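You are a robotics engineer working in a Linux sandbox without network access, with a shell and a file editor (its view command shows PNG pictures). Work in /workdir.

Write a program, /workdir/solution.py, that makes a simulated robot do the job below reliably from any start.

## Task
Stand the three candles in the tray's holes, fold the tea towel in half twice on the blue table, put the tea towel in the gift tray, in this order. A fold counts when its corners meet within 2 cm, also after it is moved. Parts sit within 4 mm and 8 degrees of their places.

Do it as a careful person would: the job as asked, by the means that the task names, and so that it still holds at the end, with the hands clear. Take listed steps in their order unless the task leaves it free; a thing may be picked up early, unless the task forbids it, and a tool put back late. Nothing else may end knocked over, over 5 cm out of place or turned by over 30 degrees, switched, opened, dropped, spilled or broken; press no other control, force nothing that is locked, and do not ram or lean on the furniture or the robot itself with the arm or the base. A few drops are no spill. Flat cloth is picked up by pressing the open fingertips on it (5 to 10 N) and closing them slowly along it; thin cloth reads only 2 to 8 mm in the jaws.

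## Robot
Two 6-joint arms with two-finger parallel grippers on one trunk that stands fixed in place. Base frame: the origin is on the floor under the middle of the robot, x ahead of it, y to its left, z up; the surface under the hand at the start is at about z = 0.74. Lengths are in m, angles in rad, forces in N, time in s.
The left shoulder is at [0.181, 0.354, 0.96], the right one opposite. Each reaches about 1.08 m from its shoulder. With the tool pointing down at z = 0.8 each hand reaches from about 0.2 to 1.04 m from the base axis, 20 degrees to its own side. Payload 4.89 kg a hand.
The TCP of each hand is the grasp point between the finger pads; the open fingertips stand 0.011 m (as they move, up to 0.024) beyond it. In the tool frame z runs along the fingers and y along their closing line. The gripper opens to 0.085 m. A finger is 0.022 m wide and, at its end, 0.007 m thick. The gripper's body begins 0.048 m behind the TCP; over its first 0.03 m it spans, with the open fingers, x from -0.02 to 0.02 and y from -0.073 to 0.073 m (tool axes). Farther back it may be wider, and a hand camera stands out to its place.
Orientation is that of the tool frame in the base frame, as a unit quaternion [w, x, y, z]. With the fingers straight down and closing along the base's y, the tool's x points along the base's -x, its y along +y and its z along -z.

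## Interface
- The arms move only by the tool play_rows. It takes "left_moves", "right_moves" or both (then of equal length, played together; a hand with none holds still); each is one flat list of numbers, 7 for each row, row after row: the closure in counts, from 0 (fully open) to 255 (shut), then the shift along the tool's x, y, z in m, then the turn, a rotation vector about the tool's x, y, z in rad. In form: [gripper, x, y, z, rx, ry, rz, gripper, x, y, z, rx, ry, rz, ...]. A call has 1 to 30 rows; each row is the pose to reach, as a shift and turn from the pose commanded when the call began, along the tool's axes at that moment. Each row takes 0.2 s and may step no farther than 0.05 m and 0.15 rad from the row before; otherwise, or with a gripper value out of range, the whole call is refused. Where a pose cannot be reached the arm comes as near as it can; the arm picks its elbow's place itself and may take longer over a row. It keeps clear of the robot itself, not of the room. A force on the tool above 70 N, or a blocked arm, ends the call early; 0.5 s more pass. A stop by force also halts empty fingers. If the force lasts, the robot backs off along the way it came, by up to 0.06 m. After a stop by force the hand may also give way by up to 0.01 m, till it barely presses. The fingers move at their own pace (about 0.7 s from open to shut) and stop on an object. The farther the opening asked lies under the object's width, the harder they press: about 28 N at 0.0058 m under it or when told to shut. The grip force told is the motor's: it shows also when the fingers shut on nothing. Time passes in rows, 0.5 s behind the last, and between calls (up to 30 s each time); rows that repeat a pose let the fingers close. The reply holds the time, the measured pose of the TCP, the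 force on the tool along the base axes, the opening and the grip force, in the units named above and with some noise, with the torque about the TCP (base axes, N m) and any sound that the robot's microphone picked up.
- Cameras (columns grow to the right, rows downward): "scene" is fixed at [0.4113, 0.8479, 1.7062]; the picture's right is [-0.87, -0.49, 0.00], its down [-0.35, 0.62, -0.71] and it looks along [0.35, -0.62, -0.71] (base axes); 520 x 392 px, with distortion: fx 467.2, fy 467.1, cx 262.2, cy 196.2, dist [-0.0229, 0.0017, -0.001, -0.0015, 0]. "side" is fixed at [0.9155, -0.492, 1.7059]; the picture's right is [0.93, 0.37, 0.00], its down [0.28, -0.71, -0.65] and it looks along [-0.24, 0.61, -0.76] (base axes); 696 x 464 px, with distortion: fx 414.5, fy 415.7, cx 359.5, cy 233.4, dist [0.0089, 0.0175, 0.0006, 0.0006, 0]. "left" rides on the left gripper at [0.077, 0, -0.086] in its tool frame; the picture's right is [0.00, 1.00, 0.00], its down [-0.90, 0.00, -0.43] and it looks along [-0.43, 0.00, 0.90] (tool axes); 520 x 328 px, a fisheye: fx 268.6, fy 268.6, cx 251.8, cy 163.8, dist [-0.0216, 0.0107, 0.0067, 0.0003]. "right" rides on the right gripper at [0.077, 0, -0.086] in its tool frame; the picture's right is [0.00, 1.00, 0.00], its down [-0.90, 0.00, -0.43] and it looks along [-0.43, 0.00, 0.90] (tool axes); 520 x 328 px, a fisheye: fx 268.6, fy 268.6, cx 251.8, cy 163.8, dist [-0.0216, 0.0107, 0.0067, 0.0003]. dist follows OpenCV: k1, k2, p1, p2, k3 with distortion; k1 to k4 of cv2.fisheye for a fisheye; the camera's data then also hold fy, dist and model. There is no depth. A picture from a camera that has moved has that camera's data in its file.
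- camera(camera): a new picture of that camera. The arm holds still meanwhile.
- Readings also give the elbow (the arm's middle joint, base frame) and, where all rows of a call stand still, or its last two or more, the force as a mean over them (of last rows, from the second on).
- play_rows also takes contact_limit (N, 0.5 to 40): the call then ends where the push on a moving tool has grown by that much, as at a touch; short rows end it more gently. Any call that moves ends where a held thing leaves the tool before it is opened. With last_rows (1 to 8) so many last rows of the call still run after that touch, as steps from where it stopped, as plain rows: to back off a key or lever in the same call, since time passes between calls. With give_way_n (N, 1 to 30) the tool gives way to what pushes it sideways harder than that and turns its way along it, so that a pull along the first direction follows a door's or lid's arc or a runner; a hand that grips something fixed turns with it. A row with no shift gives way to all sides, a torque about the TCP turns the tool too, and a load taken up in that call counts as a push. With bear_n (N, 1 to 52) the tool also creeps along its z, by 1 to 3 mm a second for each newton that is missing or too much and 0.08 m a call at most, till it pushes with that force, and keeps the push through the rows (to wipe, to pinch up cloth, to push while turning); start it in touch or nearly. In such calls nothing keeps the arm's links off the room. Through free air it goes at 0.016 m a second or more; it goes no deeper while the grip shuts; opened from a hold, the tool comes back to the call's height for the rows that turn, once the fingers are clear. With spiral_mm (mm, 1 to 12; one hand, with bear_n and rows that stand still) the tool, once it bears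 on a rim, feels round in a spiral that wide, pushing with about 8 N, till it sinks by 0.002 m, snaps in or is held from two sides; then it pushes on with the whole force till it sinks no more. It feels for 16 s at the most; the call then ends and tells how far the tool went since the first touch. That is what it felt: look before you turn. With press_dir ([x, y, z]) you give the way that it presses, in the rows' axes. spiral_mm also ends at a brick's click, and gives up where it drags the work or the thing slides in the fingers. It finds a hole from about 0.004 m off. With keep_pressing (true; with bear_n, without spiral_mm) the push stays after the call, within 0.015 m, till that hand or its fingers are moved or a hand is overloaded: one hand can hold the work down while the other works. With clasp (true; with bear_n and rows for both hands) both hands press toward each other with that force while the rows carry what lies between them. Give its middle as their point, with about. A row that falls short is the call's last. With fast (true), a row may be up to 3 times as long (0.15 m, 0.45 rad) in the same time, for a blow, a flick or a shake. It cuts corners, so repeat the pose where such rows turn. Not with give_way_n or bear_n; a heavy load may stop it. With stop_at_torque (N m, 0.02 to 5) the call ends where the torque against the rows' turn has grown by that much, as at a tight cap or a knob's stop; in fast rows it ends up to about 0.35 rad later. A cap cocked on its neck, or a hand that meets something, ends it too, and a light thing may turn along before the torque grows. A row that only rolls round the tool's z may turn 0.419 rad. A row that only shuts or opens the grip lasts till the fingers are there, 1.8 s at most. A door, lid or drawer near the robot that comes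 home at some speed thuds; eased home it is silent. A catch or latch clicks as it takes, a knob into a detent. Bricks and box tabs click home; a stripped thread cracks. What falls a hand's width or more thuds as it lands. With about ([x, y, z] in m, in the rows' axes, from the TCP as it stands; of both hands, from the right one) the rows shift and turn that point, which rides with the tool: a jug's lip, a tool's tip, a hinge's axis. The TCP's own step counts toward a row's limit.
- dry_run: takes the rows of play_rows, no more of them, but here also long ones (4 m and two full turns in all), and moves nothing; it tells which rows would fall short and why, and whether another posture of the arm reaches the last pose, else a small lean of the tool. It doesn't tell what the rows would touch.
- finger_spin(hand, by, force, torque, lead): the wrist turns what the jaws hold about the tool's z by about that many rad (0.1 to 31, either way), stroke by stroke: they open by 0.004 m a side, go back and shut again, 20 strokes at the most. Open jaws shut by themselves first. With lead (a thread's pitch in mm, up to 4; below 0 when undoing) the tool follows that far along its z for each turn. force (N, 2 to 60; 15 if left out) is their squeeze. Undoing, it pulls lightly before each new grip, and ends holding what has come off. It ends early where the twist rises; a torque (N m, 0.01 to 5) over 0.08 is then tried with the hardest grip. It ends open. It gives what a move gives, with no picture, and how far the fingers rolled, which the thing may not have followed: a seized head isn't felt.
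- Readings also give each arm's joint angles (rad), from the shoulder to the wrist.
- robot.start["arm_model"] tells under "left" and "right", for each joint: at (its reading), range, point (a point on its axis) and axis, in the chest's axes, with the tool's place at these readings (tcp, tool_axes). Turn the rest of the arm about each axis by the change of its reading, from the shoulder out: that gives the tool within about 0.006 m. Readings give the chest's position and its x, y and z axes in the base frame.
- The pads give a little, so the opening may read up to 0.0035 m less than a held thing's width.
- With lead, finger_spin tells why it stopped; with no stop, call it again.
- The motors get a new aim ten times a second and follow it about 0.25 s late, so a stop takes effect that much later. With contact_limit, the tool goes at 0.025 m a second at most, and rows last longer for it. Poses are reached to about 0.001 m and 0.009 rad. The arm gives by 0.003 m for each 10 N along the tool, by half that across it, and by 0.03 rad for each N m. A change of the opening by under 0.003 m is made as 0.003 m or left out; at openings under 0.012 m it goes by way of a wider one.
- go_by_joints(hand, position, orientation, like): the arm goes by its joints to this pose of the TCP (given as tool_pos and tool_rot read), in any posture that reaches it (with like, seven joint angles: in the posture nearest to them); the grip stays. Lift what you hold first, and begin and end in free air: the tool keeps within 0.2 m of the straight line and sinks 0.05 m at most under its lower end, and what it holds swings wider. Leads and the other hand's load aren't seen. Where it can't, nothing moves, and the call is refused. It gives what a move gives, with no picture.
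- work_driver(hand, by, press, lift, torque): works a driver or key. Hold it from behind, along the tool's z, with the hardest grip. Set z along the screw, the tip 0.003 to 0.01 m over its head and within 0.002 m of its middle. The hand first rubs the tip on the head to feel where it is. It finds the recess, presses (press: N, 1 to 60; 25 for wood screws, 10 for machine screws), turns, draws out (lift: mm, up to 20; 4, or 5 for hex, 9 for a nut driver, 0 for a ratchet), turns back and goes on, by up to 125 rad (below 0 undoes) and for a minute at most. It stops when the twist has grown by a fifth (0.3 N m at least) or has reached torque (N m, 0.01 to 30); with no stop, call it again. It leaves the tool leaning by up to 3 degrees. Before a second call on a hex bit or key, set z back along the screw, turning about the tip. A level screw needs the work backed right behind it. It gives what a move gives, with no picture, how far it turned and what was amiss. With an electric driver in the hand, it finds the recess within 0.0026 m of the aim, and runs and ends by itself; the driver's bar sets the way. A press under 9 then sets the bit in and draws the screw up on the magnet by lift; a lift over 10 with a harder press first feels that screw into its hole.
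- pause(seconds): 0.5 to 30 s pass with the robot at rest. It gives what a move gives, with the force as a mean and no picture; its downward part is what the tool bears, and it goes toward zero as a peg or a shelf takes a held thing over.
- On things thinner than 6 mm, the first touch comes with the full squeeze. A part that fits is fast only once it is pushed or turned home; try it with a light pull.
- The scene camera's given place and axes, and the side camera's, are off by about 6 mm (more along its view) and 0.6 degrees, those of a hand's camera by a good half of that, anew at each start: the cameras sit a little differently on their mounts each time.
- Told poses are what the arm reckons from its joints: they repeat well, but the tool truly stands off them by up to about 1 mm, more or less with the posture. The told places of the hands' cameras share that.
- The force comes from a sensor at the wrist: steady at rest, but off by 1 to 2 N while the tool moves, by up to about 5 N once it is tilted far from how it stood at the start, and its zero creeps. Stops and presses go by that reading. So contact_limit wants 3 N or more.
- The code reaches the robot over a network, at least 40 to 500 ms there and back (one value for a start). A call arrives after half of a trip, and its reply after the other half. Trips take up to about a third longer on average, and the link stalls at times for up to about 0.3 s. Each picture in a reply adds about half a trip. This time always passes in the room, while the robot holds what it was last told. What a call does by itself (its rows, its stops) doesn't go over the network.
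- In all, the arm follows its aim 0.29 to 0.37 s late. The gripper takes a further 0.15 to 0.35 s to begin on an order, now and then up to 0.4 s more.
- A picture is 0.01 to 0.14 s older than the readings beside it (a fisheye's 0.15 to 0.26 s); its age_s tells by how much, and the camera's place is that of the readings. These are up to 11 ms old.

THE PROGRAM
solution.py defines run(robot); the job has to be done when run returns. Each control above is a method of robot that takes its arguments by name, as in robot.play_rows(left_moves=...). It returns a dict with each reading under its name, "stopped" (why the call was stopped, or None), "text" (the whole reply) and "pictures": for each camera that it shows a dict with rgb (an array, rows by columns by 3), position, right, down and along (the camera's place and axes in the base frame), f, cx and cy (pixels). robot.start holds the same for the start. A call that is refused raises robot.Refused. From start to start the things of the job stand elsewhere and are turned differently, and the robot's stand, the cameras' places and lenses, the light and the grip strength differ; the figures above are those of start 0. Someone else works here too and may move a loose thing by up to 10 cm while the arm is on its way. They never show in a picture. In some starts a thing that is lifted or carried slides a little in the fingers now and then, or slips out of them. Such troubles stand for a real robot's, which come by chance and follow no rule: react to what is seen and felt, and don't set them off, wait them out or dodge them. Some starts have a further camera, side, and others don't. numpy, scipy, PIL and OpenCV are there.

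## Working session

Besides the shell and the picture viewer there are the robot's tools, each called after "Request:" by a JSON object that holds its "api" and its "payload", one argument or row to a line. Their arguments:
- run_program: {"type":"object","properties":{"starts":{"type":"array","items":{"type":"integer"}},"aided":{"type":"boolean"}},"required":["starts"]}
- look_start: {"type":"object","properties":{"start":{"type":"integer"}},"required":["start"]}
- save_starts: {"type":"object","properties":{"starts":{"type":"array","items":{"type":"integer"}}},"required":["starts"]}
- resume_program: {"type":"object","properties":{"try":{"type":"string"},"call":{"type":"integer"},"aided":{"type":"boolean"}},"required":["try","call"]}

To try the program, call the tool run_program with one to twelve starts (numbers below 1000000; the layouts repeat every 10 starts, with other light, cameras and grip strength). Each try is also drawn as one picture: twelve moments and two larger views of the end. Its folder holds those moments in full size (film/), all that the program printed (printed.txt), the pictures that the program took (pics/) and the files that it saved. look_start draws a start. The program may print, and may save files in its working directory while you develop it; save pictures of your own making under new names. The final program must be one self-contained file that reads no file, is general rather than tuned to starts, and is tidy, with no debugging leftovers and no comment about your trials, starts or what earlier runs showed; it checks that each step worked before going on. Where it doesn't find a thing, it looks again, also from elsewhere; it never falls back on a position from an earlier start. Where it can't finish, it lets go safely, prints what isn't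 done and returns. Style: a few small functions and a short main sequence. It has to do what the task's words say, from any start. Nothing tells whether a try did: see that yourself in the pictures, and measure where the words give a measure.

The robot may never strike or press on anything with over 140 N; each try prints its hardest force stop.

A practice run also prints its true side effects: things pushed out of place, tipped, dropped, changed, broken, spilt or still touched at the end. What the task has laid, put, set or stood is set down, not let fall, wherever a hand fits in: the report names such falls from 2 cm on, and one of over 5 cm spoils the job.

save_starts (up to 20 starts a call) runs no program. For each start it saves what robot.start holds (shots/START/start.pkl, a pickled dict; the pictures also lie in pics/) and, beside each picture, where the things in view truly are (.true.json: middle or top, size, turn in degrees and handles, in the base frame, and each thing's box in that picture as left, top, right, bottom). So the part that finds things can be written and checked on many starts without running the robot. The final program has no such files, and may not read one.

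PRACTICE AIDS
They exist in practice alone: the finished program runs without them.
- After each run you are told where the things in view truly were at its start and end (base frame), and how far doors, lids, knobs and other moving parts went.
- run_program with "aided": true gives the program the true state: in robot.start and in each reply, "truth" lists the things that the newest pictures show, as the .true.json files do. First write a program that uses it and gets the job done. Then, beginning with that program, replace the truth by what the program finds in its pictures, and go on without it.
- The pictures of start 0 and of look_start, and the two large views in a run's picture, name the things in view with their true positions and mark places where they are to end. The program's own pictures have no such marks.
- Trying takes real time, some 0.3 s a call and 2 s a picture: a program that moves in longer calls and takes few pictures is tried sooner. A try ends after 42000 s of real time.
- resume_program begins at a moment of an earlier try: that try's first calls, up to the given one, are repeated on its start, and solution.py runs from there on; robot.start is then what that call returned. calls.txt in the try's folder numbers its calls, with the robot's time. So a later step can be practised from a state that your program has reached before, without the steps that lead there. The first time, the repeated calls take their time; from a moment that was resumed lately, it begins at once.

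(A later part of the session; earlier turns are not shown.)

```bash
cd /workdir; cat src/scene.py src/candles.py
```

```text
CANDLE_RADIUS, CANDLE_HEIGHT = 0.022, 0.071
TRAY_FLOOR, INSERT_TOP, TRAY_RIM = TABLE_Z + 0.005, TABLE_Z + 0.025, TABLE_Z + 0.04
HOLE_RADIUS, HOLE_PITCH = 0.023, 0.074


class Frame:
    """Plane coordinates: v runs along `deep`, and u to the left of it."""

    def __init__(self, origin, deep):
        self.origin, self.deep, self.left = np.array(origin, float), unit(deep), across(unit(deep))
        self.yaw = heading(deep)

    def at(self, u, v):
        return self.origin + np.multiply.outer(u, self.left) + np.multiply.outer(v, self.deep)

    def uv(self, xy):
        return (np.asarray(xy)[..., :2] - self.origin) @ np.array([self.left, self.deep]).T

    def grid(self, u_range, v_range, step):
        return self.at(*np.meshgrid(np.arange(*u_range, step), np.arange(*v_range, step)))


def disc(radius):
    """A round kernel with this radius in pixels."""
    size = 2 * int(round(radius)) + 1
    return cv2.getStructuringElement(cv2.MORPH_ELLIPSE, (size, size))


def opened(mask, radius):
    return cv2.morphologyEx(mask.astype(np.uint8), cv2.MORPH_OPEN, disc(radius)) > 0


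def closed(mask, radius):
    return cv2.morphologyEx(mask.astype(np.uint8), cv2.MORPH_CLOSE, disc(radius)) > 0


def largest(mask):
    labels, count = ndimage.label(mask)
    return labels == 1 + np.bincount(labels.ravel(), minlength=2)[1:].argmax()


def bounding_box(points):
    """Middle, direction of the long side, length and width of the smallest rectangle round these points."""
    corners = cv2.boxPoints(cv2.minAreaRect(np.float32(points))).astype(float)
    short, long = sorted((corners[1] - corners[0], corners[2] - corners[1]), key=np.linalg.norm)
    return corners.mean(axis=0), unit(long + 1e-9), np.linalg.norm(long), np.linalg.norm(short)


def table_points(views):
    """The places in the table's plane that show the blue top."""
    grid = Frame((0, 0), (1, 0)).grid((-1.6, 1.6), (-0.6, 1.6), 0.005)
    blue = np.max([view.sample(view.blue(), at_height(grid, TABLE_Z)) for view in views], axis=0)
    return grid[largest(opened(blue > 0.5, 3))]


def find_table(views):
    """A frame at the middle of the table's near edge, or None."""
    points = table_points(views)
    if len(points) < 8000:
        return None
    middle, lengthwise, length, depth = bounding_box(points)
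    deep = across(lengthwise) * np.sign(across(lengthwise) @ middle)
    table = Frame(middle - deep * depth / 2, deep)
    table.length, table.depth = length, depth
    return table


def table_grid(table, step, margin=0.0):
    return table.grid((-table.length / 2 + margin, table.length / 2 - margin), (margin, table.depth - margin), step)


def find_tray(view, table):
    """A frame at the middle hole of the insert, with the open part of the tray towards -v; or None."""
    grid = table_grid(table, 0.002)
    pink = opened(view.sample(view.pink(), at_height(grid, INSERT_TOP)) > 0.6, 2)
    insert = largest(closed(pink, 8)) & pink
    if insert.sum() < 1200:
        return None
    middle, row, length, width = bounding_box(grid[insert])
    if not (0.2 < length < 0.26 and 0.055 < width < 0.13):
        return None
    sides = [Frame(middle, sign * across(row)) for sign in (1, -1)]
    wood = view.excess("g", "b")
    return max(sides, key=lambda tray: view.sample(wood, at_height(tray.grid((-0.08, 0.08), (-0.12, -0.07), 0.01),
                                                                   TRAY_FLOOR)).mean())


def in_tray(tray, xy, margin=0.0):
    u, v = np.moveaxis(tray.uv(xy), -1, 0)
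    return (np.abs(u) < 0.118 + margin) & (v < 0.046 + margin) & (v > -0.334 - margin)


def on_tray_floor(tray, xy, margin=0.0):
    u, v = np.moveaxis(tray.uv(xy), -1, 0)
    return (np.abs(u) < 0.11 - margin) & (v < -0.046 - margin) & (v > margin - 0.328)


def tray_in_place(view, tray):
    """Whether the insert's front edge shows where it was, from end to end."""
    def pinkness(v, outside):
        return view.sample(view.pink(), at_height(tray.at(np.linspace(-0.102, 0.102, 30), v), INSERT_TOP), outside)

    view.dev = np.sort(pinkness(-0.031, 1))[1], np.sort(pinkness(-0.06, 0))[-2]  # dev
    return np.sum(pinkness(-0.031, 1) < 0.4) < 2 and np.sum(pinkness(-0.06, 0) > 0.6) < 2


def is_lid(view, middle, z):
    """Whether an even gold disc shows here."""
    lid = at_height(middle + np.vstack([circle(0.006), circle(0.012), circle(0.017)]), z)
    red, yellow = (view.sample(view.excess(*pair), lid) for pair in ("rg", "gb"))
    return np.mean((np.abs(red - 0.07) < 0.095) & (yellow > 0) & (yellow < 0.42)) > 0.85 and np.mean(yellow > 0.07) > 0.3


def find_lids(view, table, tray, surround, backdrop, least):
    """The lids that show at least this clearly as gaps in the image `surround`, with the backdrop on either side."""
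    step, top = 0.002, TABLE_Z + CANDLE_HEIGHT
    grid = table.grid((-table.length / 2, table.length / 2), (-0.02, table.depth - 0.19), step)
    radii = np.hypot(*np.mgrid[-14:15, -14:15]) * step
    inner, outer = (np.abs(radii - CANDLE_RADIUS - d) < 0.0015 for d in (-0.003, 0.003))
    rim = cv2.filter2D(view.sample(surround, at_height(grid, top)), -1, outer / outer.sum() - inner / inner.sum())
    peaks = (rim == ndimage.maximum_filter(rim, 31)) & (rim > least) & ~in_tray(tray, grid, 0.01)
    lids = []
    for spot in grid[peaks][np.argsort(-rim[peaks])]:
        middle, _ = fit_disc(view, surround, spot, CANDLE_RADIUS - 0.001, top, 0.004)
        beside = view.sample(backdrop, at_height(middle + circle(0.031), top)) > 0.5
        if is_lid(view, middle, top) and (beside & np.roll(beside, len(beside) // 2)).mean() > 0.06:
            lids.append(middle)
            view.dev = getattr(view, "dev", []) + [(least, round(float(rim[np.all(grid == spot, axis=-1)][0]), 2))]  # dev
    return lids


def find_candles(view, table, tray):
    """The candles that stand on the table, or else on the towel; clearest first."""
    warmth = view.excess("r", "b")
    pale = np.clip((0.2 - warmth) / 0.12, 0, 1) * view.clear
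    return (find_lids(view, table, tray, -np.clip(warmth, -0.15, 0.15) / 0.3, view.blue(), 0.3)
            or find_lids(view, table, tray, pale, pale, 0.5))


def find_fallen(view, table, tray):
    """The likeliest candle that lies on its side: how like one it is, its middle and the way to its foot; or None."""
    grid = table_grid(table, 0.003, 0.012)
    amber, blue = view.amber() * view.clear, view.blue()
    glass = opened(view.sample(amber, at_height(grid, TABLE_Z + 1.6 * CANDLE_RADIUS)) > 0.5, 1)
    pale = np.clip(1 - np.abs(view.excess("r", "b")) / 0.2, 0, 1) * (1 - blue) * view.clear
    labels, count = ndimage.label(glass)
    fits = []
    for index in np.argsort(-np.bincount(labels.ravel())[1:])[:4] + 1:
        spot = grid[labels == index].mean(axis=0)
        z = (TRAY_FLOOR if in_tray(tray, spot) else TABLE_Z) + CANDLE_RADIUS

        def likeness(shifts):
            """shifts: x, y and a hundredth of the foot's direction."""
            foot = towards(100 * shifts[:, 2] + turn).T[:, None]
            middle = (spot + shifts[:, :2])[:, None] + offset * foot

            def band(image, lengthwise, sideways, lift):
                a, b = (np.ravel(values)[:, None] for values in np.meshgrid(lengthwise, sideways))
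                points = at_height(middle + a * foot + b * foot[..., ::-1] * [-1, 1], z + lift)
                return view.sample(image, points).mean(axis=1)

            top, whole = ([-0.012, -0.004, 0.004, 0.012], 0.018), np.linspace(-0.028, 0.028, 6)
            return (band(amber, [0.019, 0.025, 0.031], *top) + band(pale, [-0.008, 0, 0.008], *top)
                    + 0.5 * (band(amber, [-0.021], *top) - band(amber, [-0.032], *top))
                    + band(blue, whole, [-0.026, 0.026], 0) - band(blue, whole, [-0.018, 0.018], 0)
                    + 0.5 * (band(blue, [-0.04, 0.04], *top) - band(blue, [-0.032, 0.032], *top)))

        offset = -0.025
        for turn in np.arange(0, 2 * np.pi, 0.6):
            shift, score = best_shift(likeness, 3, 0.008, 7)
            foot = towards(100 * shift[2] + turn)
            fits.append((score, spot + shift[:2] + offset * foot, foot))
    return max(fits, key=lambda fit: fit[0], default=None)


def held_lid_height(view, pose):
    """How high the lid of the candle between the fingers is, from where its far rim shows."""
    heights = pose[2] + np.arange(-0.02, 0.03, 0.001)
    rim = pose[:2] + CANDLE_RADIUS * towards(pose[3])
    gold = view.sample(view.excess("g", "b"), np.column_stack([np.tile(rim, (len(heights), 1)), heights]))
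    return heights[np.cumsum(np.sign(gold - 0.09)).argmax()]


CANDLE_GRIP = CANDLE_HEIGHT - 0.012  # the grasp point above the candle's foot
CLEAR_Z = TABLE_Z + 0.14  # empty fingers pass over everything at this height
FAR_AWAY = (9, 9)
VIEWPOINTS = [(0, 0), (0.12, 0.08), (-0.12, -0.08), (0.08, -0.1)]  # shifts of a survey: to the left, and outwards


class Scene:
    """What is known of the table and the things on it."""

    def __init__(self, table, tray):
        self.table, self.tray = table, tray
        self.candles, self.seated, self.neighbours, self.clutter = [], [], [], np.zeros((0, 2))
        self.fixtures = None

    def room(self, points, ignoring):
        """How far these points are from the things on the table, but for the one at `ignoring`."""
        others = self.clutter[(np.linalg.norm(self.clutter - ignoring, axis=1) > 0.075)
                              & ~in_tray(self.tray, self.clutter, 0.04)]
        rims = [candle + circle(CANDLE_RADIUS) for candle in self.neighbours]
        return spatial.KDTree(np.vstack([others, *rims, *self.seated, FAR_AWAY])).query(points)[0]


def reach_pose(hand, xy, z, most=0.95, turn=0.0):
    """The pose at this point with the least tilt that the arm reaches; None if there is none."""
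    for lean in np.arange(0, most + 0.01, 0.05):
        pose = pose_at((*xy, z), bearing(hand, xy) + turn, lean)
        if spare_reach(hand, pose) > (0.012 if lean < 0.62 else 0.003):
            return pose
    return None


def nearer_hand(xy):
    return min(HANDS, key=lambda hand: distance_to(hand, xy))


def raised(pose, z):
    return np.array([*pose[:2], z, *pose[3:]])


def route(arms, hand, goal):
    """The way of an empty hand to a pose: up first, and down last."""
    here = arms.aim[hand]
    return [within_reach(hand, raised(pose, CLEAR_Z)) for pose in (here, goal) if pose[2] < CLEAR_Z - 0.01] + [goal]


def least_gap(poses, stages):
    """How near the arms come when the hands go from these poses through these stages."""
    gaps = []
    for stage in stages:
        ends = {**poses, **stage}
        gaps.append(arm_gap({hand: np.linspace(poses[hand], ends[hand], 12) for hand in HANDS}).min())
        poses = ends
    return min(gaps)


def go(arms, goals, opening=JAW_SPAN):
    """Takes the empty hands to their poses, or to rest; one after the other where they might meet."""
    poses, jaws = {**arms.rest, **goals}, {hand: opening if hand in goals else JAW_SPAN for hand in HANDS}
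    turns = [[{hand: poses[hand]} for hand in order] for order in itertools.permutations(HANDS)]
    plans = [[poses], *turns, *([{hand: arms.rest[hand] for hand in last}, first, last] for first, last in turns)]
    for stage in max(plans, key=lambda plan: min(least_gap(arms.aim, plan), 0.25)):
        for _ in range(3):
            arms.move({hand: route(arms, hand, pose) for hand, pose in stage.items()}, jaws=jaws)
            if arms.are_at(stage, 0.025):
                break
        else:
            arms.log("STUCK")  # dev
            raise Amiss


def look_at(arms, targets, distance, yaw=None, slant=0.3, offset=0.3):
    """A view of each hand's target from this near, or from as near as the arm gets."""
    def nearest_pose(hand):
        poses = (view_pose(hand, targets[hand], distance + more, yaw, slant, offset) for more in (0, 0.1, 0.2, 0.4))
        return next((pose for pose in poses if pose is not None), arms.rest[hand])

    go(arms, {hand: nearest_pose(hand) for hand in targets})
    return [arms.look(hand) for hand in targets]


def survey(arms, middle, yaw, attempt=0, distance=0.6):
    """One view of each half of the table; from other places with each attempt."""
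    left, out = VIEWPOINTS[attempt % len(VIEWPOINTS)]
    frame = Frame(middle, towards(yaw))
    targets = {hand: at_height(frame.at(left + 0.27 * SIDE[hand], out), TABLE_Z) for hand in HANDS}
    return look_at(arms, targets, distance, yaw, 0.3, 0.2)


def note_things(scene, views):
    """Updates the standing candles and the covered places of the table from these views."""
    scene.candles = []
    for view in views:
        for candle in find_candles(view, scene.table, scene.tray):
            if (np.linalg.norm(candle - view.position[:2]) < 0.65 and any(reach_pose(hand, candle, CLEAR_Z) is not None for hand in HANDS)
                    and all(np.linalg.norm(candle - known) > 0.035 for known in scene.candles)):
                scene.candles.append(candle)
    grid = table_grid(scene.table, 0.005, 0.015)
    blue = np.max([view.sample(view.blue(), at_height(grid, TABLE_Z)) for view in views], axis=0)
    scene.clutter = grid[opened(blue < 0.4, 2)]


def find_scene(arms):
    """Finds the table, the tray and the candles; None if they aren't to be seen."""
    start = [View(picture, white_balance(picture)) for picture in arms.robot.start["pictures"].values()]
    middle = np.median(table_points(start), axis=0)
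    for attempt in range(len(VIEWPOINTS)):
        arms.gains.clear()
        views = survey(arms, middle - 0.12 * unit(middle), heading(middle), attempt)
        table = find_table(views)
        trays = [tray for view in views if table and (tray := find_tray(view, table))]
        if trays:
            arms.rest = {hand: rest_pose(hand, bearing(hand, table.at(SIDE[hand] * table.length / 2, 0))) for hand in HANDS}
            scene = Scene(table, trays[-1])
            note_things(scene, views)
            back = scene.clutter[table.uv(scene.clutter)[:, 1] > table.depth - 0.15]
            scene.fixtures = spatial.KDTree(np.vstack([back, FAR_AWAY]))
            pickle.dump(dict(table=vars(scene.table), tray=vars(scene.tray), back=back), open("scene.pkl", "wb"))  # dev
            return scene
    return None


def free_spot(scene, candle, hands, reach, room, edge=0.08):
    """A place for this candle on the table, with room round it and within reach of these hands."""
    grid = table_grid(scene.table, 0.01, edge).reshape(-1, 2)
    grid = grid[~in_tray(scene.tray, grid, room)]
    far = np.max([distance_to(hand, grid) for hand in hands], axis=0)
    cost = (8 * np.maximum(far - reach, 0) + 10 * (far > reach + 0.115) + 0.5 * np.linalg.norm(grid - candle, axis=1)
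            - 25 * np.minimum(scene.room(grid, candle), room))
    return grid[cost.argmin()]


def carry_way(scene, hand, start, end):
    """The way of a candle's foot from start to end: round what lies between or, failing that, over it."""
    ways = []
    for detour in np.arange(-0.24, 0.25, 0.03):
        share = np.linspace(0, 1, int((np.linalg.norm(end - start) + 2 * abs(detour)) / 0.035) + 2)[:, None]
        way = start + share * (end - start) + detour * np.sin(np.pi * share) * across(unit(end - start))
        height = np.where(in_tray(scene.tray, way, 0.065), TRAY_RIM + 0.022, TABLE_Z + 0.022)
        height[1:-1][scene.room(way[1:-1], start) < 0.05] = TABLE_Z + 0.11
        height = np.maximum(height, ndimage.maximum_filter1d(height, 3) - 0.02)
        depth, far = scene.table.uv(way)[:, 1], distance_to(hand, way)
        astray = depth.min() < min(0.06, depth[0], depth[-1]) or far.max() > max(0.88, far[0], far[-1])
        ways.append((np.sum(height - TABLE_Z) + 9 * astray * abs(detour) / 0.03, np.column_stack([way, height])))
    return min(ways, key=lambda entry: entry[0])[1]


def holds_candle(arms, hand):
    return 0.036 < arms.width(hand) < 0.05


def sight_candle(arms, scene, hand, spot):
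    """Looks closely for a standing candle near this spot and returns its exact place, or None."""
    for _ in range(3):
        view, = look_at(arms, {hand: at_height(spot, TABLE_Z + CANDLE_HEIGHT)}, 0.23)
        seen = [candle for candle in find_candles(view, scene.table, scene.tray) if np.linalg.norm(candle - spot) < 0.15]
        nearest, *scene.neighbours = sorted(seen, key=lambda candle: np.linalg.norm(candle - spot)) or [None]
        if nearest is None or np.linalg.norm(nearest - spot) < 0.03:
            return nearest
        spot = nearest
    return None


def grip_turn(scene, hand, spot):
    """How far the hand is to turn from the arm's direction so that its fingers pass the candles nearby."""
    def room(turn):
        fingers = spot + np.outer([-0.04, 0.04], across(towards(bearing(hand, spot) + turn)))
        return spatial.distance.cdist(fingers, [*scene.neighbours, FAR_AWAY]).min()

    turns = [turn for turn in (0, 0.4, -0.4, 0.8, -0.8, 1.2, -1.2) if reach_pose(hand, spot, CLEAR_Z, turn=turn) is not None]
    return max(turns, key=lambda turn: min(room(turn), 0.044), default=0)


def grasp_candle(arms, hand, pose, opening=0.068):
    go(arms, {hand: raised(pose, pose[2] + 0.04)}, opening)
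    if not arms.move({hand: [pose]}, contact_limit=5):
        arms.grip({hand: 0.03})
    arms.log(f"grasp {pose}", hand)  # dev
    return holds_candle(arms, hand)


def carry_candle(arms, scene, hand, start, end, floor):
    """Takes the candle at start and brings it over end. Returns whether the hand still holds it."""
    turn = grip_turn(scene, hand, start)
    poses = [reach_pose(hand, xy, z, turn=by) for xy, by in ((start, turn), (end, 0)) for z in (TABLE_Z + CANDLE_GRIP, CLEAR_Z)]
    if any(pose is None for pose in poses):
        return False
    tilt = max(pose[4] for pose in poses)
    feet = [(*start, TABLE_Z), *carry_way(scene, hand, start, end), (*end, floor + 0.035)]
    turns = np.interp(range(len(feet)), [2, len(feet) - 0.99], [turn, 0])
    way = [pose_at((x, y, z + CANDLE_GRIP), bearing(hand, (x, y)) + by, tilt) for (x, y, z), by in zip(feet, turns)]
    if grasp_candle(arms, hand, way[0]):
        arms.move({hand: way[1:]})
    arms.log(f"carried to {end} top {max(f[2] for f in feet):.3f}", hand)  # dev
    return holds_candle(arms, hand)


def let_go(arms, hand):
    arms.grip({hand: max(0.056, arms.jaws[hand])})
    arms.move({hand: [raised(arms.aim[hand], max(CLEAR_Z, arms.aim[hand][2]))]})


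def lower(arms, hand, z, force=6):
    """Lowers the hand towards this height till what it holds touches."""
    arms.move({hand: [raised(arms.aim[hand], z - 0.004)]}, contact_limit=force)
    arms.log("lowered " + arms.text()[:40], hand)  # dev


def seat_candle(arms, hand):
    """Lowers the held candle into the hole under it, feeling for the hole if it meets the rim. Returns whether it is in."""
    def seated():
        return (arms.pose(hand)[2] < TRAY_FLOOR + CANDLE_GRIP + 0.005
                or held_lid_height(arms.look(hand), arms.pose(hand)) < TRAY_FLOOR + CANDLE_HEIGHT + 0.006)

    for force in (6, 12):
        lower(arms, hand, TRAY_FLOOR + CANDLE_GRIP, force)
        if seated():
            return True
    down = axes(arms.aim[hand]).T @ [0, 0, -1]
    arms.play({hand: [(arms.aim[hand], arms.jaws[hand])] * 2}, bear_n=8, spiral_mm=5, press_dir=list(map(float, down)))
    arms.log("spiral " + arms.text(), hand)  # dev
    return seated()


def put_back(arms, hand, spot):
    """Stands the held candle on the table again."""
    back = pose_at((*spot, TABLE_Z + CANDLE_GRIP + 0.035), bearing(hand, spot), arms.aim[hand][4])
    arms.move({hand: [within_reach(hand, raised(pose, CLEAR_Z + 0.04)) for pose in (arms.aim[hand], back)] + [back]})
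    arms.log("PUT BACK")  # dev
    lower(arms, hand, TABLE_Z + CANDLE_GRIP)


def sight_holes(arms, scene):
    """Looks closely at the insert; returns the places of its empty holes, or None if it isn't seen."""
    for distance in (0.26, 0.26, 0.45, 0.26):
        view, = look_at(arms, {"right": at_height(scene.tray.origin, INSERT_TOP)}, distance, scene.tray.yaw, 0.2, 0.25)
        expected, tray = scene.tray.origin, find_tray(view, scene.table)
        scene.tray = tray or scene.tray
        if tray and distance < 0.3 and np.linalg.norm(tray.origin - expected) < 0.04:
            shade = np.log(view.rgb[..., 0] + 10)
            fits = [fit_disc(view, shade, tray.at(k * HOLE_PITCH, 0.003), HOLE_RADIUS, INSERT_TOP) for k in (-1, 0, 1)]
            scene.seated = [tray.at(k * HOLE_PITCH, 0) for k, (_, clarity) in zip((-1, 0, 1), fits) if clarity <= 0.35]
            arms.log(f"holes {fits}")  # dev
            return [hole for hole, clarity in fits if clarity > 0.35]
    return None


def relay_candle(arms, scene, spot):
    """The left hand brings a candle to where the right one reaches it; returns that place, or None."""
    spot = sight_candle(arms, scene, "left", spot)
    if spot is None:
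        return None
    relay = free_spot(scene, spot, HANDS, 0.9, 0.07)
    scene.clutter = scene.clutter[np.linalg.norm(scene.clutter - spot, axis=1) > 0.05]
    held = carry_candle(arms, scene, "left", spot, relay, TABLE_Z)
    if held:
        lower(arms, "left", TABLE_Z + CANDLE_GRIP)
    let_go(arms, "left")
    return relay if held else None


def fetch_candle(arms, scene, spot, hole):
    """Stands the candle near this spot in the hole. Returns whether all went as meant."""
    if reach_pose("right", spot, CLEAR_Z, most=0.5) is None:
        spot = relay_candle(arms, scene, spot)
    if spot is None or (spot := sight_candle(arms, scene, "right", spot)) is None:
        return False
    held = carry_candle(arms, scene, "right", spot, hole, INSERT_TOP)
    scene.clutter = scene.clutter[np.linalg.norm(scene.clutter - spot, axis=1) > 0.05]
    seated = held and tray_in_place(arms.look("right"), scene.tray) and seat_candle(arms, "right")
    if not seated and holds_candle(arms, "right"):
        put_back(arms, "right", spot)
    let_go(arms, "right")
    return seated


def lying_grip(middle, foot, floor):
    """The grip across a lying candle that leans most towards its foot: that lean, the hand and the pose."""
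    place = (*(middle - 0.015 * foot), floor + CANDLE_RADIUS + 0.01)
    for sign in (1, -1):
        for lean in np.arange(0.5, -0.61, -0.05):
            for hand in reversed(HANDS):
                pose = pose_at(place, near_bearing(hand, place, heading(sign * foot)), sign * lean)
                if min(spare_reach(hand, pose), spare_reach(hand, raised(pose, CLEAR_Z))) > 0.012:
                    return min(lean, sign), hand, pose
    return None


def stand_up_candle(arms, scene, views):
    """Stands a fallen candle up again or, if no hand can lean enough for that, lays it where one can."""
    hints = [hint for view in views if (hint := find_fallen(view, scene.table, scene.tray))]
    if not hints:
        return
    middle = max(hints, key=lambda hint: hint[0])[1]
    floor = TRAY_FLOOR if in_tray(scene.tray, middle) else TABLE_Z
    view, = look_at(arms, {nearer_hand(middle): at_height(middle, floor)}, 0.3, slant=0.05, offset=0.2)
    fallen = find_fallen(view, scene.table, scene.tray)
    arms.log(f"fallen {fallen} {fallen and lying_grip(*fallen[1:], floor)}")  # dev
    if not fallen or fallen[0] < 2.2 or not (grip := lying_grip(*fallen[1:], floor)):
        return
    lean, hand, start = grip
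    spot = free_spot(scene, middle, [hand], 0.78, 0.15, edge=0.18)
    yaw = bearing(hand, spot) + np.copysign(np.pi / 2, start[3] - bearing(hand, start))
    end = (pose_at((*spot, TABLE_Z + 0.052), yaw, lean - np.pi / 2) if lean > 0.19
           else pose_at((*spot, TABLE_Z + 0.032), yaw, start[4]))
    if grasp_candle(arms, hand, start, 0.058):
        arms.move({hand: [raised(start, CLEAR_Z), raised(end, CLEAR_Z + 0.02), raised(end, end[2] + 0.025)]})
        lower(arms, hand, end[2] - 0.01)
    let_go(arms, hand)


def place_candle(arms, scene, holes, attempt):
    """One try at filling the first of these holes; it looks for the candles first if none are known."""
    if not scene.candles or not holes:
        views = survey(arms, scene.table.at(0.03, 0.22), scene.table.yaw, attempt)
        note_things(scene, views)
        arms.log(f"candles {scene.candles}")  # dev
        if not scene.candles or not holes:
            stand_up_candle(arms, scene, views)
            return
    scene.candles.sort(key=lambda candle: -distance_to("right", candle))
    if not fetch_candle(arms, scene, scene.candles.pop(), holes[0]):
        scene.candles = []


def place_candles(arms, scene):
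    """Returns whether all three holes have their candles."""
    for attempt in range(16):
        with contextlib.suppress(Amiss):
            holes = sight_holes(arms, scene)
            if holes == []:
                return True
            place_candle(arms, scene, holes, attempt)
    return False
```

```bash
cd /workdir; cp solution.py old/solution_048.py; printf 'def run(robot):\n    raise RuntimeError("clock check only")\n' > solution.py
```

```text
(no output)
```

Request:
{"api": "run_program", "payload": {
  "starts": [210],
  "aided": true
}}

```text
start 210: the program crashed; ended at 0 s after 0 calls; force stops 0; side effects: none; picture: runs/049_start210/film.png
truly, at the start (base frame, m): amber candle middle [0.885, 0.536, 0.775], turned 33.0 degrees; amber candle middle [0.749, 0.362, 0.775], turned -16.0 degrees; amber candle middle [0.906, 0.397, 0.775], turned 48.0 degrees; tea towel middle [0.901, 0.202, 0.765], its own corners [[1.019, 0.278, 0.741], [0.942, 0.158, 0.741], [0.789, 0.153, 0.741], [0.863, 0.262, 0.792]], 23% lying open; blue table top [0.98, 0.12, 0.74], turned -90.0 degrees; gift tray top [0.825, -0.215, 0.745], turned -90.0 degrees; gift tray middle [0.865, -0.215, 0.76], turned -90.0 degrees
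truly, at the end (base frame, m): amber candle middle [0.885, 0.536, 0.775], turned 33.0 degrees; amber candle middle [0.749, 0.362, 0.775], turned -16.0 degrees; amber candle middle [0.906, 0.397, 0.775], turned 48.0 degrees; tea towel middle [0.901, 0.202, 0.765], its own corners [[1.019, 0.278, 0.741], [0.942, 0.158, 0.741], [0.789, 0.153, 0.741], [0.863, 0.262, 0.792]], 23% lying open; blue table top [0.98, 0.12, 0.74], turned -90.0 degrees; gift tray top [0.825, -0.215, 0.745], turned -90.0 degrees; gift tray middle [0.865, -0.215, 0.76], turned -90.0 degrees
Traceback (most recent call last):
  File "solution.py", line 2, in run
    raise RuntimeError("clock check only")
RuntimeError: clock check only
```

```bash
cd /workdir; cp old/solution_048.py solution.py; cat t68.py; cat mock.py; cat mock6.py; cat mock7.py
```

```text
exec(open('dev2.py').read()); exec(open('src/towel.py').read()); exec(open('src/fold.py').read())
import glob
class A:
    tag=''
    def log(self,*a): pass
def report(*a): pass
def look_down(arms,scene,place,distance): return arms.view
for d in sorted(x[5:] for b in sys.argv[1:] for x in glob.glob(f'runs/{b}_*')):
    if not os.path.exists(f'runs/{d}/scene.pkl'): continue
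    sc=load_scene(d); last=0
    for e in views(d):
        if e['tag']!='tray' : continue
        first=e['call']-last>10; last=e['call']
        if not first: continue
        t=[x for x in e['truth'] or [] if x['name']=='tea towel']; arms=A(); arms.view=e['view']
        try: p=Packet(arms,sc,Frame(sc.tray.at(0,-0.06),-sc.tray.deep))
        except Amiss: print(d,'amiss'); continue
        uv=p.end.uv(np.array(t[0]['own_corners'])); side=np.sign(np.median(uv[:,0])); f=side*p.flapped()
        print(d,'cols towards corners',np.round(1000*np.array([f.min(),f.mean(),f.max()])).astype(int) if len(f) else '-',len(f),'CORNERFLAP' if uv[:,1].max()>0.05 else '','end',np.round(1000*sc.tray.uv(p.end.origin)),'%.2f'%wrap(p.end.yaw-sc.tray.yaw-np.pi))
"""Kinematic mock: checks rows, reach and code paths. Pictures are rendered from top views."""
import runpy, sys, os, pickle, copy
import numpy as np, cv2
from scipy.spatial.transform import Rotation
D={}; exec(open('/workdir/dev2.py').read(), D)
class Refused(Exception): pass
class Mock:
    Refused=Refused
    def __init__(s, S, stages):
        s.S=S; s.stages=stages; s.stage=0
        st=pickle.load(open('/workdir/shots/0/start.pkl','rb')); s.lens={k:v for k,v in st['pictures']['left'].items() if k not in('rgb',)}
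        s.P={h:np.array(st[h+'_tool_pos'],float) for h in S['HANDS']}; s.R={h:np.diag([-1.,1,-1]) for h in S['HANDS']}; s.w={h:.085 for h in S['HANDS']}
        s.clock=0; s.gap=9; s.start={**st,**s.read(None)}; s.held=False; s.bad=0
    def truth(s):
        return [dict(name='tea towel',own_corners=s.stages[s.stage][1].tolist(),lies_open=.5,top_z=.75,centre=[0,0,0])]
    def read(s,stopped):
        r=dict(clock=s.clock,stopped=stopped,text='ok',truth=s.truth())
        for h in s.P:
            x,y,z,w=Rotation.from_matrix(s.R[h]).as_quat()
            r.update({h+'_tool_pos':s.P[h].tolist(),h+'_tool_rot':[w,x,y,z],h+'_grip_width':max(s.w[h],.003),h+'_grip_force':0,h+'_wrist_force':[0,0,0]})
        return r
    def play_rows(s,left_moves=None,right_moves=None,**o):
        rows={h:np.reshape(m,(-1,7)) for h,m in (('left',left_moves),('right',right_moves)) if m is not None}
        assert len({len(r) for r in rows.values()})==1
        P0,R0=dict(s.P),dict(s.R); stopped=None
        for h,r in rows.items():
            assert 1<=len(r)<=30 and r[:,0].min()>=0 and r[:,0].max()<=255,(len(r),r[:,0])
            assert np.linalg.norm(np.diff(np.vstack([[0,0,0],r[:,1:4]]),axis=0),axis=1).max()<=0.0501*(3 if o.get('fast') else 1)
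            q=Rotation.from_rotvec(np.vstack([[0,0,0],r[:,4:]])); assert (q[:-1].inv()*q[1:]).magnitude().max()<=0.1501*(3 if o.get('fast') else 1),(q[:-1].inv()*q[1:]).magnitude()
        for i in range(len(r)):
            for h,r in rows.items():
                s.P[h]=P0[h]+R0[h]@r[i,1:4]; s.R[h]=R0[h]@Rotation.from_rotvec(r[i,4:]).as_matrix(); s.w[h]=.085*(1-r[i,0]/255)
                yaw,roll,pitch=Rotation.from_matrix(s.R[h]).as_euler('ZXY'); pose=np.r_[s.P[h],yaw,s.S['wrap'](np.pi-pitch),roll]
                if s.S['spare_reach'](h,pose)<-0.003: s.bad+=1; print('REACH',h,np.round(pose,2),round(s.S['spare_reach'](h,pose),3))
                tip=s.P[h][2]+s.R[h][2,2]*(0.0245-1.6*s.w[h]**2)
                if tip<0.741 and o.get('contact_limit'): s.P[h][2]+=0.741-tip; stopped='touch'
                elif tip<0.729: print('DEEP',h,np.round(pose,3))
                if s.w[h]<0.001 and s.P[h][2]>0.9: s.held=True
            s.gap=min(s.gap,s.S['arm_gap'](s.P)); s.clock+=.2
            if len(rows)==2 and o.get('contact_limit') and np.linalg.norm(s.P['left']-s.P['right'])>0.45: stopped='touch'
            if stopped: break
        if s.held and min(s.w.values())>0.01: s.held=False; s.stage=min(s.stage+1,len(s.stages)-1)
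        s.clock+=.8
        return s.read(stopped)
    def pause(s,seconds): return s.read(None)
    def camera(s,camera):
        if camera not in s.P: return dict(truth=s.truth(),pictures={})
        R=s.R[camera]; A=np.array([[0,1,0],[-.9028,0,-.43],[-.43,0,.9028]])@R.T; pos=s.P[camera]+R@[.077,0,-.086]
        L=s.lens; y,x=np.indices((328,520)); x=(x+.5-L['cx'])/L['f']; y=(y+.5-L['cy'])/L['f']; th=np.hypot(x,y)+1e-9
        ray=np.stack([np.sin(th)*x/th,np.sin(th)*y/th,np.cos(th)],-1)@A; t=(0.743-pos[2])/np.minimum(ray[...,2],-1e-3); xy=pos[:2]+t[...,None]*ray[...,:2]
        c=s.stages[s.stage][0]; uv=(c.table.uv(xy)-c.table.uv(c.grid[0,0]))/c.step
        rgb=cv2.remap(c.rgb,np.float32(uv),None,cv2.INTER_LINEAR,borderValue=(90,90,90)).astype(np.uint8)
        return dict(truth=s.truth(),pictures={camera:{**L,'dist':[0,0,0,0],'fy':L['f'],'rgb':rgb,'position':pos,'right':A[0],'down':A[1],'along':A[2]}})
def mock_run(d,tags,seed=0):
    os.chdir('/workdir'); S={}; exec(open('solution.py').read(),S)
    M={t:(c,tc) for t,c,tc,sc in D['maps'](d)}; sc=D['load_scene'](d)
    os.makedirs('/tmp/mock',exist_ok=True); os.chdir('/tmp/mock')
    for f in os.listdir('.'): os.remove(f)
    robot=Mock(S,[M[t] for t in tags]); robot.start['pictures']['scene']['position']=[0.4+seed*1e-4+1e-6,0,0]
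    def find_scene(arms):
        arms.rest={h:S['rest_pose'](h,S['bearing'](h,sc.table.at(S['SIDE'][h]*sc.table.length/2,0))) for h in S['HANDS']}
        arms.mount={h:np.zeros(3) for h in S['HANDS']}
        scene=S['Scene'](sc.table,sc.tray); scene.clutter=sc.back; scene.fixtures=sc.fixtures; return scene
    if os.environ.get('FLAT'): S['flat_edge']=lambda c:c.long_edge()
    S['find_scene']=find_scene; S['place_candles']=lambda *a:True; S['sight_holes']=lambda *a:[]
    S['run'](robot); print('clock',round(robot.clock),'gap',round(float(robot.gap),2),'bad',robot.bad)
if __name__=='__main__':
    for seed in sys.argv[3:] or [0]: mock_run(sys.argv[1],sys.argv[2].split(','),int(seed))
import sys, os, re, time, numpy as np
sys.path.insert(0,'/workdir')
import mock
from mock import D, Mock
def direct(d):
    os.chdir('/workdir'); S={}; exec(open('solution.py').read(),S)
    M=[(c,tc) for t,c,tc,sc in D['maps'](d,'s0$')]; sc=D['load_scene'](d)
    os.makedirs('/tmp/mock'+d,exist_ok=True); os.chdir('/tmp/mock'+d)
    for f in os.listdir('.'): os.remove(f)
    robot=Mock(S,M); arms=S['Arms'](robot)
    arms.rest={h:S['rest_pose'](h,S['bearing'](h,sc.table.at(S['SIDE'][h]*sc.table.length/2,0))) for h in S['HANDS']}
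    arms.mount={h:np.zeros(3) for h in S['HANDS']}
    scene=S['Scene'](sc.table,sc.tray); scene.fixtures=sc.fixtures; F=S['Frame']; T=scene.table
    real=S['sight_edge']; spans=[0.47]
    def fake(views,guess,w,a):
        real(views,guess,w,a); return F(guess.origin,guess.deep),(spans.pop(0) if spans else w)
    S['sight_edge']=fake; S['mend_brink']=lambda *a:None; S['sight_holes']=lambda *a:[]
    real_nip=S['nip']; notes=[]
    def nip(arms,b):
        real_nip(arms,b); notes.append('nip'+str([round(abs(float(arms.aim[h][5])),1) for h in b.spots])); arms.readings['right_grip_width']=0.005
    S['nip']=nip
    real_w=S['withdraw']
    def wd(arms,hold,v,h):
        notes.append('down v %.2f '%T.uv(hold.origin)[1]+str([round(abs(float(arms.aim[k][5])),1) for k in hold.spots])+' wz %.3f'%(arms.aim['right'][2]-0.242*S['axes'](arms.aim['right'])[2,2])); real_w(arms,hold,v,h)
    S['withdraw']=wd
    real_cs,RP=S['check_strip'],S['Packet']
    def cs(arms,scene,tail):
        try: real_cs(arms,scene,tail)
        except S['Amiss']: pass
        return tail
    class Fake:
        points=sc.tray.at(np.zeros(3),np.full(3,-0.2)); flaps=[[],[],[0.01,0.02,0.03],[-0.05,-0.04,-0.03]]
        def __init__(s,arms,scene,guess):
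            s.views=[S['look_down'](arms,scene,guess.at(0,0.123),0.36)]; s.end=F(guess.origin,guess.deep)
        def flapped(s): return np.array(Fake.flaps.pop() if Fake.flaps else [])
    def spread(arms,scene,packet,side,floor):
        S['look_down'](arms,scene,packet.end.at(side*0.088,0),0.23); h=S['nearer_hand'](packet.end.at(side*0.088,0)); notes.append('look %s tilt %.2f z %.2f'%(h,arms.aim[h][4],arms.aim[h][2])); return 0.01
    S['check_strip']=cs; S['Packet']=Fake; S['near_edge']=lambda c,g,w:g; S['corner_spread']=spread
    t=time.process_time()
    first=S['long_brink'](scene); t1=time.process_time(); second,anchor=S['short_brink'](scene); t2=time.process_time()
    print(d,'first u %.2f second u %.2f'%(T.uv(first.origin)[0],T.uv(second.origin)[0]),anchor,'far',[round(float(b.farthest(*S['folding_way'](L)[-2])),3) for b,L in ((first,.354),(second,.494))],'cpu %.1f %.1f'%(t1-t,t2-t1))
    edge=F(first.at(0.05,0.1),S['towards'](first.yaw+0.3))
    c1=c2=0; S['fold_and_pack'](arms,scene,edge,(first,second,anchor)); strip=F(first.at(0,0.1),first.deep)
    print('   bad',robot.bad,'gap',round(float(robot.gap),2),'clock',round(c1),round(c2),round(robot.clock),'cpu',round(time.process_time()-t),notes)
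    # recoveries
    robot.gap=9; spans[:]=[0.177,0.195]
    try: S['fold_across'](arms,scene,strip,second,anchor)
    except S['Amiss']: a=S['lay_out'](arms,scene,anchor)
    S['pinch'](arms,{h:S['crease_grip'](h,strip.at(S['SIDE'][h]*0.22,0.055),strip.left) for h in S['HANDS']}); b=S['lay_out'](arms,scene,anchor)
    spans[:]=[0.49,0,0]
    try: S['fold_lengthwise'](arms,scene,edge,first,S['OTHER'][anchor])
    except S['Amiss']: c=S['lay_out'](arms,scene,anchor)
    print('   recover bad',robot.bad,'gap',round(float(robot.gap),2),len(a),len(b),len(c))
for d in sys.argv[1:]: direct(d)
import sys, os, re, time, numpy as np
sys.path.insert(0,'/workdir')
from mock import D, Mock
def direct(d):
    os.chdir('/workdir'); S={}; exec(open('solution.py').read(),S)
    M=[(c,tc) for t,c,tc,sc in D['maps'](d,r's\d+$')]; sc=D['load_scene'](d)
    os.makedirs('/tmp/mock'+d,exist_ok=True); os.chdir('/tmp/mock'+d)
    for f in os.listdir('.'): os.remove(f)
    robot=Mock(S,M); arms=S['Arms'](robot)
    arms.rest={h:S['rest_pose'](h,S['bearing'](h,sc.table.at(S['SIDE'][h]*sc.table.length/2,0))) for h in S['HANDS']}
    arms.mount={h:np.zeros(3) for h in S['HANDS']}
    scene=S['Scene'](sc.table,sc.tray); scene.fixtures=sc.fixtures
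    history=[[]]; t=time.process_time(); cl=[]
    for c,tc in M[:12]:
        arms.true=np.array(tc); c0=robot.clock
        try: history.append(S['open_out'](arms,scene,c,history))
        except S['Amiss']: history.append([])
        cl.append(round(robot.clock-c0))
    print(d,[len(h) for h in history],'bad',robot.bad,'gap',round(float(robot.gap),2),cl,'cpu',round(time.process_time()-t))
for d in sys.argv[1:]: direct(d)
```

```bash
cd /workdir; grep -nE "tail|packet|PACKET|APART|slid|nipped|laid|tray|AMISS|FOLD|STRIP" runs/048_start211/log.txt | cut -c1-260 | head -40; python3 t68.py 047 048
```

```text
25:#61 [802s clk 127.3] laid l:[ 0.963 -0.02   0.771 -0.792  0.385  0.138] w=0.0023 F=[-1.8 -0.7  4. ]
33:#73 [1356s clk 158.9] laid l:[ 0.874 -0.211  0.771  0.386  0.296 -0.511] w=0.0023 F=[-1.  -2.2  1.4] r:[ 1.037 -0.609  0.773  0.38   0.335 -0.216] w=0.0036 F=[-1.1  2.2  0.3]
41:#85 [1808s clk 192.0] laid l:[ 0.893 -0.176  0.77   0.386  0.295 -0.467] w=0.0023 F=[-1.6 -0.7  1.4] r:[ 1.049 -0.563  0.771 -1.185  0.204  0.346] w=0.0023 F=[-0.3  0.3  0.3]
44:#90 [1893s clk 199.3] !FOLD anchor right
45:#94 [2045s clk 213.7] slid l:[ 0.8   -0.134  0.766 -2.361 -0.002  0.1  ] w=0.0000 F=[-0.4  0.9  0.9] r:[ 0.506 -0.424  0.765  0.771  0.001 -0.007] w=0.0000 F=[ 1.7 -1.4  6.2]
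47:#102 [2161s clk 224.3] slid l:[ 0.772 -0.106  0.765 -2.366 -0.     0.004] w=0.0000 F=[ 1.2 -1.5  3.2] r:[ 0.477 -0.397  0.765  0.775 -0.002  0.001] w=0.0000 F=[ 0.9 -1.6  2.7]
48:#106 [2247s clk 232.8] nipped 38N 38N l:[ 0.735 -0.067  0.764 -2.362  0.     0.899] w=0.0017 F=[-2.  -0.4  2. ] r:[ 0.439 -0.358  0.764  0.78  -0.006 -0.902] w=0.0021 F=[ 0.7  0.7 -1.6]
49:#112 [2463s clk 242.6] == tail [([2, -4], 0.75), ([0, -9], 0.99)] span 0.492: [[251, 66, 66], [-229, 84, 67], [-243, 1, 0], [240, 8, 13]] open 0.56 top 0.812 pairs [80, 107, 478, 481, 483, 503]
50:#115 [2511s clk 244.7] == tail [([1, 0], 0.79), ([-1, -4], 1.03)] span 0.494: [[244, 20, 52], [-237, 40, 61], [-244, 3, 0], [240, 9, 13]] open 0.5 top 0.802 pairs [41, 72, 481, 481, 485, 491]
51:#118 [2548s clk 246.3] == tail [([1, 0], 0.8), ([-2, -1], 0.99)] span 0.494: [[243, 19, 52], [-237, 37, 61], [-247, 4, 0], [240, 9, 13]] open 0.5 top 0.802 pairs [40, 70, 480, 481, 487, 492]
54:#124 [2671s clk 257.5] STRIP depths [169, 172, 173, 179, 178, 176] length 0.496
55:#128 [2856s clk 273.7] slid r:[ 0.949 -0.519  0.767 -0.795  0.351  0.281] w=0.0000 F=[-1.4 -0.7  5.5] l:[ 0.64  -0.28   0.768 -0.792  0.454 -0.034] w=0.0000 F=[1.4 0.4 5.9]
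57:#138 [2983s clk 296.4] slid l:[ 0.682 -0.194  0.767 -2.367  0.301  0.005] w=0.0000 F=[ 2.  -1.1  4.5] r:[ 0.583 -0.292  0.768  0.773  0.297 -0.004] w=0.0000 F=[ 0.7 -1.8  3.3]
58:#142 [3083s clk 305.5] nipped 37N 34N l:[ 0.645 -0.156  0.768 -2.369  0.297  0.901] w=0.0023 F=[-1.4 -0.1  2.4] r:[ 0.546 -0.254  0.767  0.774  0.304 -0.903] w=0.0027 F=[ 0.2  0.9 -0.5]
59:#148 [3332s clk 318.4] == tail [([-80, 13], 0.49), ([-77, -10], 0.92)] span 0.174: [[-65, 136, 83], [-76, 9, 0], [-85, 1, 0], [-52, 140, 72]] open 0.3 top 0.826 pairs [13, 18, 151, 152, 160, 160]
60:#151 [3392s clk 320.7] == tail [([6, 2], 0.8), ([0, 0], 1.1)] span 0.176: [[-76, 30, 68], [-74, 9, 0], [-84, 0, 0], [-61, 36, 58]] open 0.26 top 0.81 pairs [13, 19, 65, 71, 72, 75]
61:#154 [3450s clk 322.4] == tail [([0, 3], 0.79), ([0, 1], 1.09)] span 0.173: [[-76, 31, 68], [-74, 9, 0], [-84, 0, 0], [-63, 38, 58]] open 0.26 top 0.809 pairs [13, 18, 66, 71, 72, 75]
63:#159 [3569s clk 332.6] == packet: [[-84, 4, 16], [-74, 5, 0], [-83, -4, 0], [-74, 5, 12]] open 0.26 top 0.765 pairs [11, 12, 13, 18, 18, 19]
64:#159 [3569s clk 332.6] PACKET box 236 x 185
65:#161 [3576s clk 334.4] == packetcorner APART 11 [[-90, 0], [-92, 4], [-90, -7]]: [[-89, -7, 16], [-80, -5, 0], [-89, -15, 0], [-80, -5, 12]] open 0.26 top 0.765 pairs [11, 12, 13, 18, 18, 19]
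66:#165 [3721s clk 347.0] slid l:[ 0.676 -0.188  0.769 -2.368  0.301  0.001] w=0.0000 F=[ 1.8 -1.   3. ] r:[ 0.577 -0.286  0.77   0.779  0.296 -0.004] w=0.0000 F=[ 0.8 -1.2  4.1]
67:#167 [3743s clk 348.0] == slid: [[-91, -31, -9], [-77, -14, -23], [-89, -27, -25], [-80, -32, -10]] open 0.24 top 0.766 pairs [11, 17, 18, 18, 23, 26]
69:#172 [3884s clk 365.5] nipped 36N r:[ 0.588 -0.209  0.765  0.77   0.003 -0.896] w=0.0124 F=[ 1.2  1.2 -2.1]
70:#175 [4140s clk 378.5] laid r:[ 0.416 -0.812  0.783  0.789  0.002  0.099] w=0.0124 F=[-0.6  0.6  1.5]
71:#179 [4196s clk 385.0] == tray: [[80, 27, 5], [-17, 312, -144], [20, 338, -228], [30, 243, 56]] open 0.23 top 0.803 pairs [96, 217, 228, 300, 336, 394]
72:#179 [4196s clk 385.0] AMISS __init__:1650 < smooth_out:1717 < put_in_tray:1743 < fold_and_pack:1777
79:#187 [4465s clk 412.6] laid r:[ 0.498 -0.57   0.77  -0.664 -0.002  0.006] w=0.0027 F=[1.3 0.7 5.9]
88:#202 [4819s clk 455.4] laid l:[ 0.876 -0.195  0.771  0.39   0.277 -0.467] w=0.0023 F=[-0.8 -1.2  1.1] r:[ 1.059 -0.655  0.772  0.381  0.451 -0.317] w=0.0027 F=[-0.5  1.3  1. ]
96:#215 [5172s clk 494.6] laid r:[ 0.496 -0.569  0.769 -0.668  0.003 -0.003] w=0.0023 F=[-0.1 -0.4  1.2]
104:#227 [5645s clk 530.1] laid l:[ 0.918 -0.143  0.772  0.381  0.315 -0.453] w=0.0036 F=[-2.3 -1.4  2.6] r:[ 1.075 -0.541  0.771 -1.187  0.26   0.48 ] w=0.0023 F=[0.3 0.  0.8]
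113:#242 [6089s clk 577.6] laid l:[ 0.861 -0.169  0.771 -1.188  0.337  0.207] w=0.0021 F=[-0.7 -2.   0.6] r:[ 1.051 -0.653  0.772  0.389  0.408 -0.29 ] w=0.0027 F=[-0.3  1.5  0.5]
120:#252 [6399s clk 608.5] laid r:[ 0.499 -0.568  0.768 -0.664  0.008  0.003] w=0.0021 F=[1.2 0.6 4.4]
128:#264 [6915s clk 647.4] laid l:[ 0.904 -0.142  0.772  0.515  0.227 -0.45 ] w=0.0044 F=[-1.  -1.6  1.6] r:[ 1.09  -0.485  0.773  0.513  0.506 -0.33 ] w=0.0036 F=[-0.9  0.3  0.7]
136:#276 [7203s clk 687.5] laid l:[ 0.962 -0.018  0.771 -0.796  0.374  0.137] w=0.0000 F=[-0.9 -0.2  0.1]
137:#279 [7226s clk 695.7] END the tea towel isn't folded twice and in the tray
048_start210 cols towards corners [-20   6  32] 14  end [  3. -58.] -0.02
048_start210 cols towards corners - 0  end [  4. -61.] -0.04
048_start211 amiss
048_start212 cols towards corners [20 30 40] 6 CORNERFLAP end [  1. -59.] 0.02
048_start213 cols towards corners [-36 -12  12] 13  end [  4. -60.] -0.06
048_start215 cols towards corners [ 8 21 40] 7 CORNERFLAP end [  0. -59.] 0.06
048_start215 cols towards corners [-36 -14   8] 12  end [  3. -58.] 0.04
048_start216 cols towards corners - 0  end [  5. -55.] 0.00
048_start217 cols towards corners [-24  -4  16] 11  end [  4. -61.] 0.04
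048_start219 cols towards corners [56 58 60] 2  end [  3. -60.] 0.04
048_start220 cols towards corners - 0  end [  5. -58.] 0.00
048_start227 cols towards corners - 0  end [  4. -58.] 0.06
```

```bash
cd /workdir; cat dev2.py; cat t64.py; cat t46.py
```

```text
exec(open("/workdir/dev.py").read()); exec(open("/workdir/src/candles.py").read()); exec(open("/workdir/src/towelsee.py").read())
def load_scene(d):
    p=pickle.load(open(f'runs/{d}/scene.pkl','rb'))
    def fr(v):
        f=Frame(v['origin'],v['deep']); f.__dict__.update(v); return f
    sc=Scene(fr(p['table']),fr(p['tray'])); sc.back=p['back']; sc.fixtures=spatial.KDTree(np.vstack([sc.back,(9,9)])); return sc
def maps(d,pat='.'):
    sc=load_scene(d); es=[e for e in views(d) if e['tag'] and re.match(pat,e['tag'])]; out=[]
    for a,b in zip(es,es[1:]):
        if a['tag']==b['tag'] and a['hand']=='left' and b['hand']=='right':
            c=Cloth(sc,[a['view'],b['view']]); t=[x for e in (a,b) for x in e['truth'] or [] if x['name']=='tea towel']
            out.append((a['tag'],c,np.array(t[-1]['own_corners']) if t else None,sc))
    return out
def draw(c,tc,sc,txt,u0=170):
    im=np.ascontiguousarray(np.clip(c.rgb,0,255).astype(np.uint8))
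    if tc is not None:
        for k,p in enumerate(tc):
            q=np.unravel_index(np.linalg.norm(c.grid-p[:2],axis=-1).argmin(),c.mask.shape); cv2.circle(im,(int(q[1]),int(q[0])),4,[(255,0,0),(0,255,0),(0,0,255),(0,0,0)][k],1)
    return label(im[::-1,:u0:-1][40:],txt)
exec(open('dev2.py').read()); exec(open('src/towel.py').read()); exec(open('src/fold.py').read())
import glob,time
ims=[]
class A:
    tag=''
    def log(self,*a): pass
def report(*a): pass
def look_down(arms,scene,place,distance): return arms.views.pop(0)
far,near=sys.argv[1].split(',')
for d in sorted(x[5:] for b in sys.argv[2:] for x in glob.glob(f'runs/{b}_*')):
    if not os.path.exists(f'runs/{d}/scene.pkl'): continue
    sc=load_scene(d); es=views(d)
    for e0,e in zip(es,es if far==near else es[1:]):
        if e0['tag']!=far or e['tag']!=near: continue
        t=[x for x in e['truth'] or [] if x['name']=='tea towel']
        v=e['view']; arms=A(); arms.views=[e0['view'],v]
        c=Cloth(sc,[e0['view']]); m=c.points.mean(axis=0); tray=in_tray(sc.tray,m)
        guess=Frame(sc.tray.at(0,-0.06),-sc.tray.deep) if tray else Frame(m-0.125*sc.table.deep,sc.table.deep)
        try: p=Packet(arms,sc,guess)
        except Amiss: print(d,'amiss'); continue
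        tc=np.array(t[0]['own_corners']) if t else None
        side=np.sign(p.end.uv(tc if t else v.position[None])[:,0].mean()); floor=TRAY_FLOOR if tray else TABLE_Z
        t0=time.process_time(); sp=corner_spread(arms,sc,p,side,floor); t0=time.process_time()-t0
        R=lambda a:np.round(1000*np.array(a)).astype(int).tolist()
        print(d,'flap',len(p.flapped()),'est %.0f'%(1000*sp),'true2D %.0f 3D %.0f'%(1000*spatial.distance.pdist(tc[:,:2]).max(),1000*spatial.distance.pdist(tc).max()) if t else '',R(p.end.uv(v.dev)),R(np.c_[p.end.uv(tc),tc[:,2]-floor]) if t else '','cpu %.1f'%t0)
        F=Frame(np.mean(v.dev,axis=0),-p.end.deep); P=F.grid((-0.05,0.05),(-0.07,0.03),0.0004)[::-1,::-1]; z=floor+0.008
        im=np.clip(v.sample(v.rgb,at_height(P,z)),0,255).astype(np.uint8).copy(); px=v.pixels(at_height(P,z))
        def at(p): q=np.unravel_index(np.linalg.norm(px-v.pixels(p),axis=-1).argmin(),P.shape[:2]); return int(q[1]),int(q[0])
        for q in tc if t else []: cv2.circle(im,at(q),2,(0,0,255) if q[2]==tc[:,2].max() else (0,0,0),-1)
        for k,q in enumerate(v.dev): cv2.circle(im,at(np.r_[q,floor+(0.01 if k==2 else 0.003)]),5,(255,0,0) if k==2 else (0,160,0),1)
        ims.append(label(im,f'{d[9:]} {1000*sp:.0f}'+(f' / {1000*spatial.distance.pdist(tc).max():.0f}' if t else '')))
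grid(ims,6)
import sys
exec(open('dev2.py').read())
es=views(sys.argv[1]); pat=sys.argv[2]
ims=[label(np.clip(e['view'].rgb,0,255).astype(np.uint8),f"{e['call']} {e['tag']} {e['hand']}") for e in es if re.match(pat,e['tag'] or '')]
grid(ims,int(sys.argv[3]) if len(sys.argv)>3 else 3)
```

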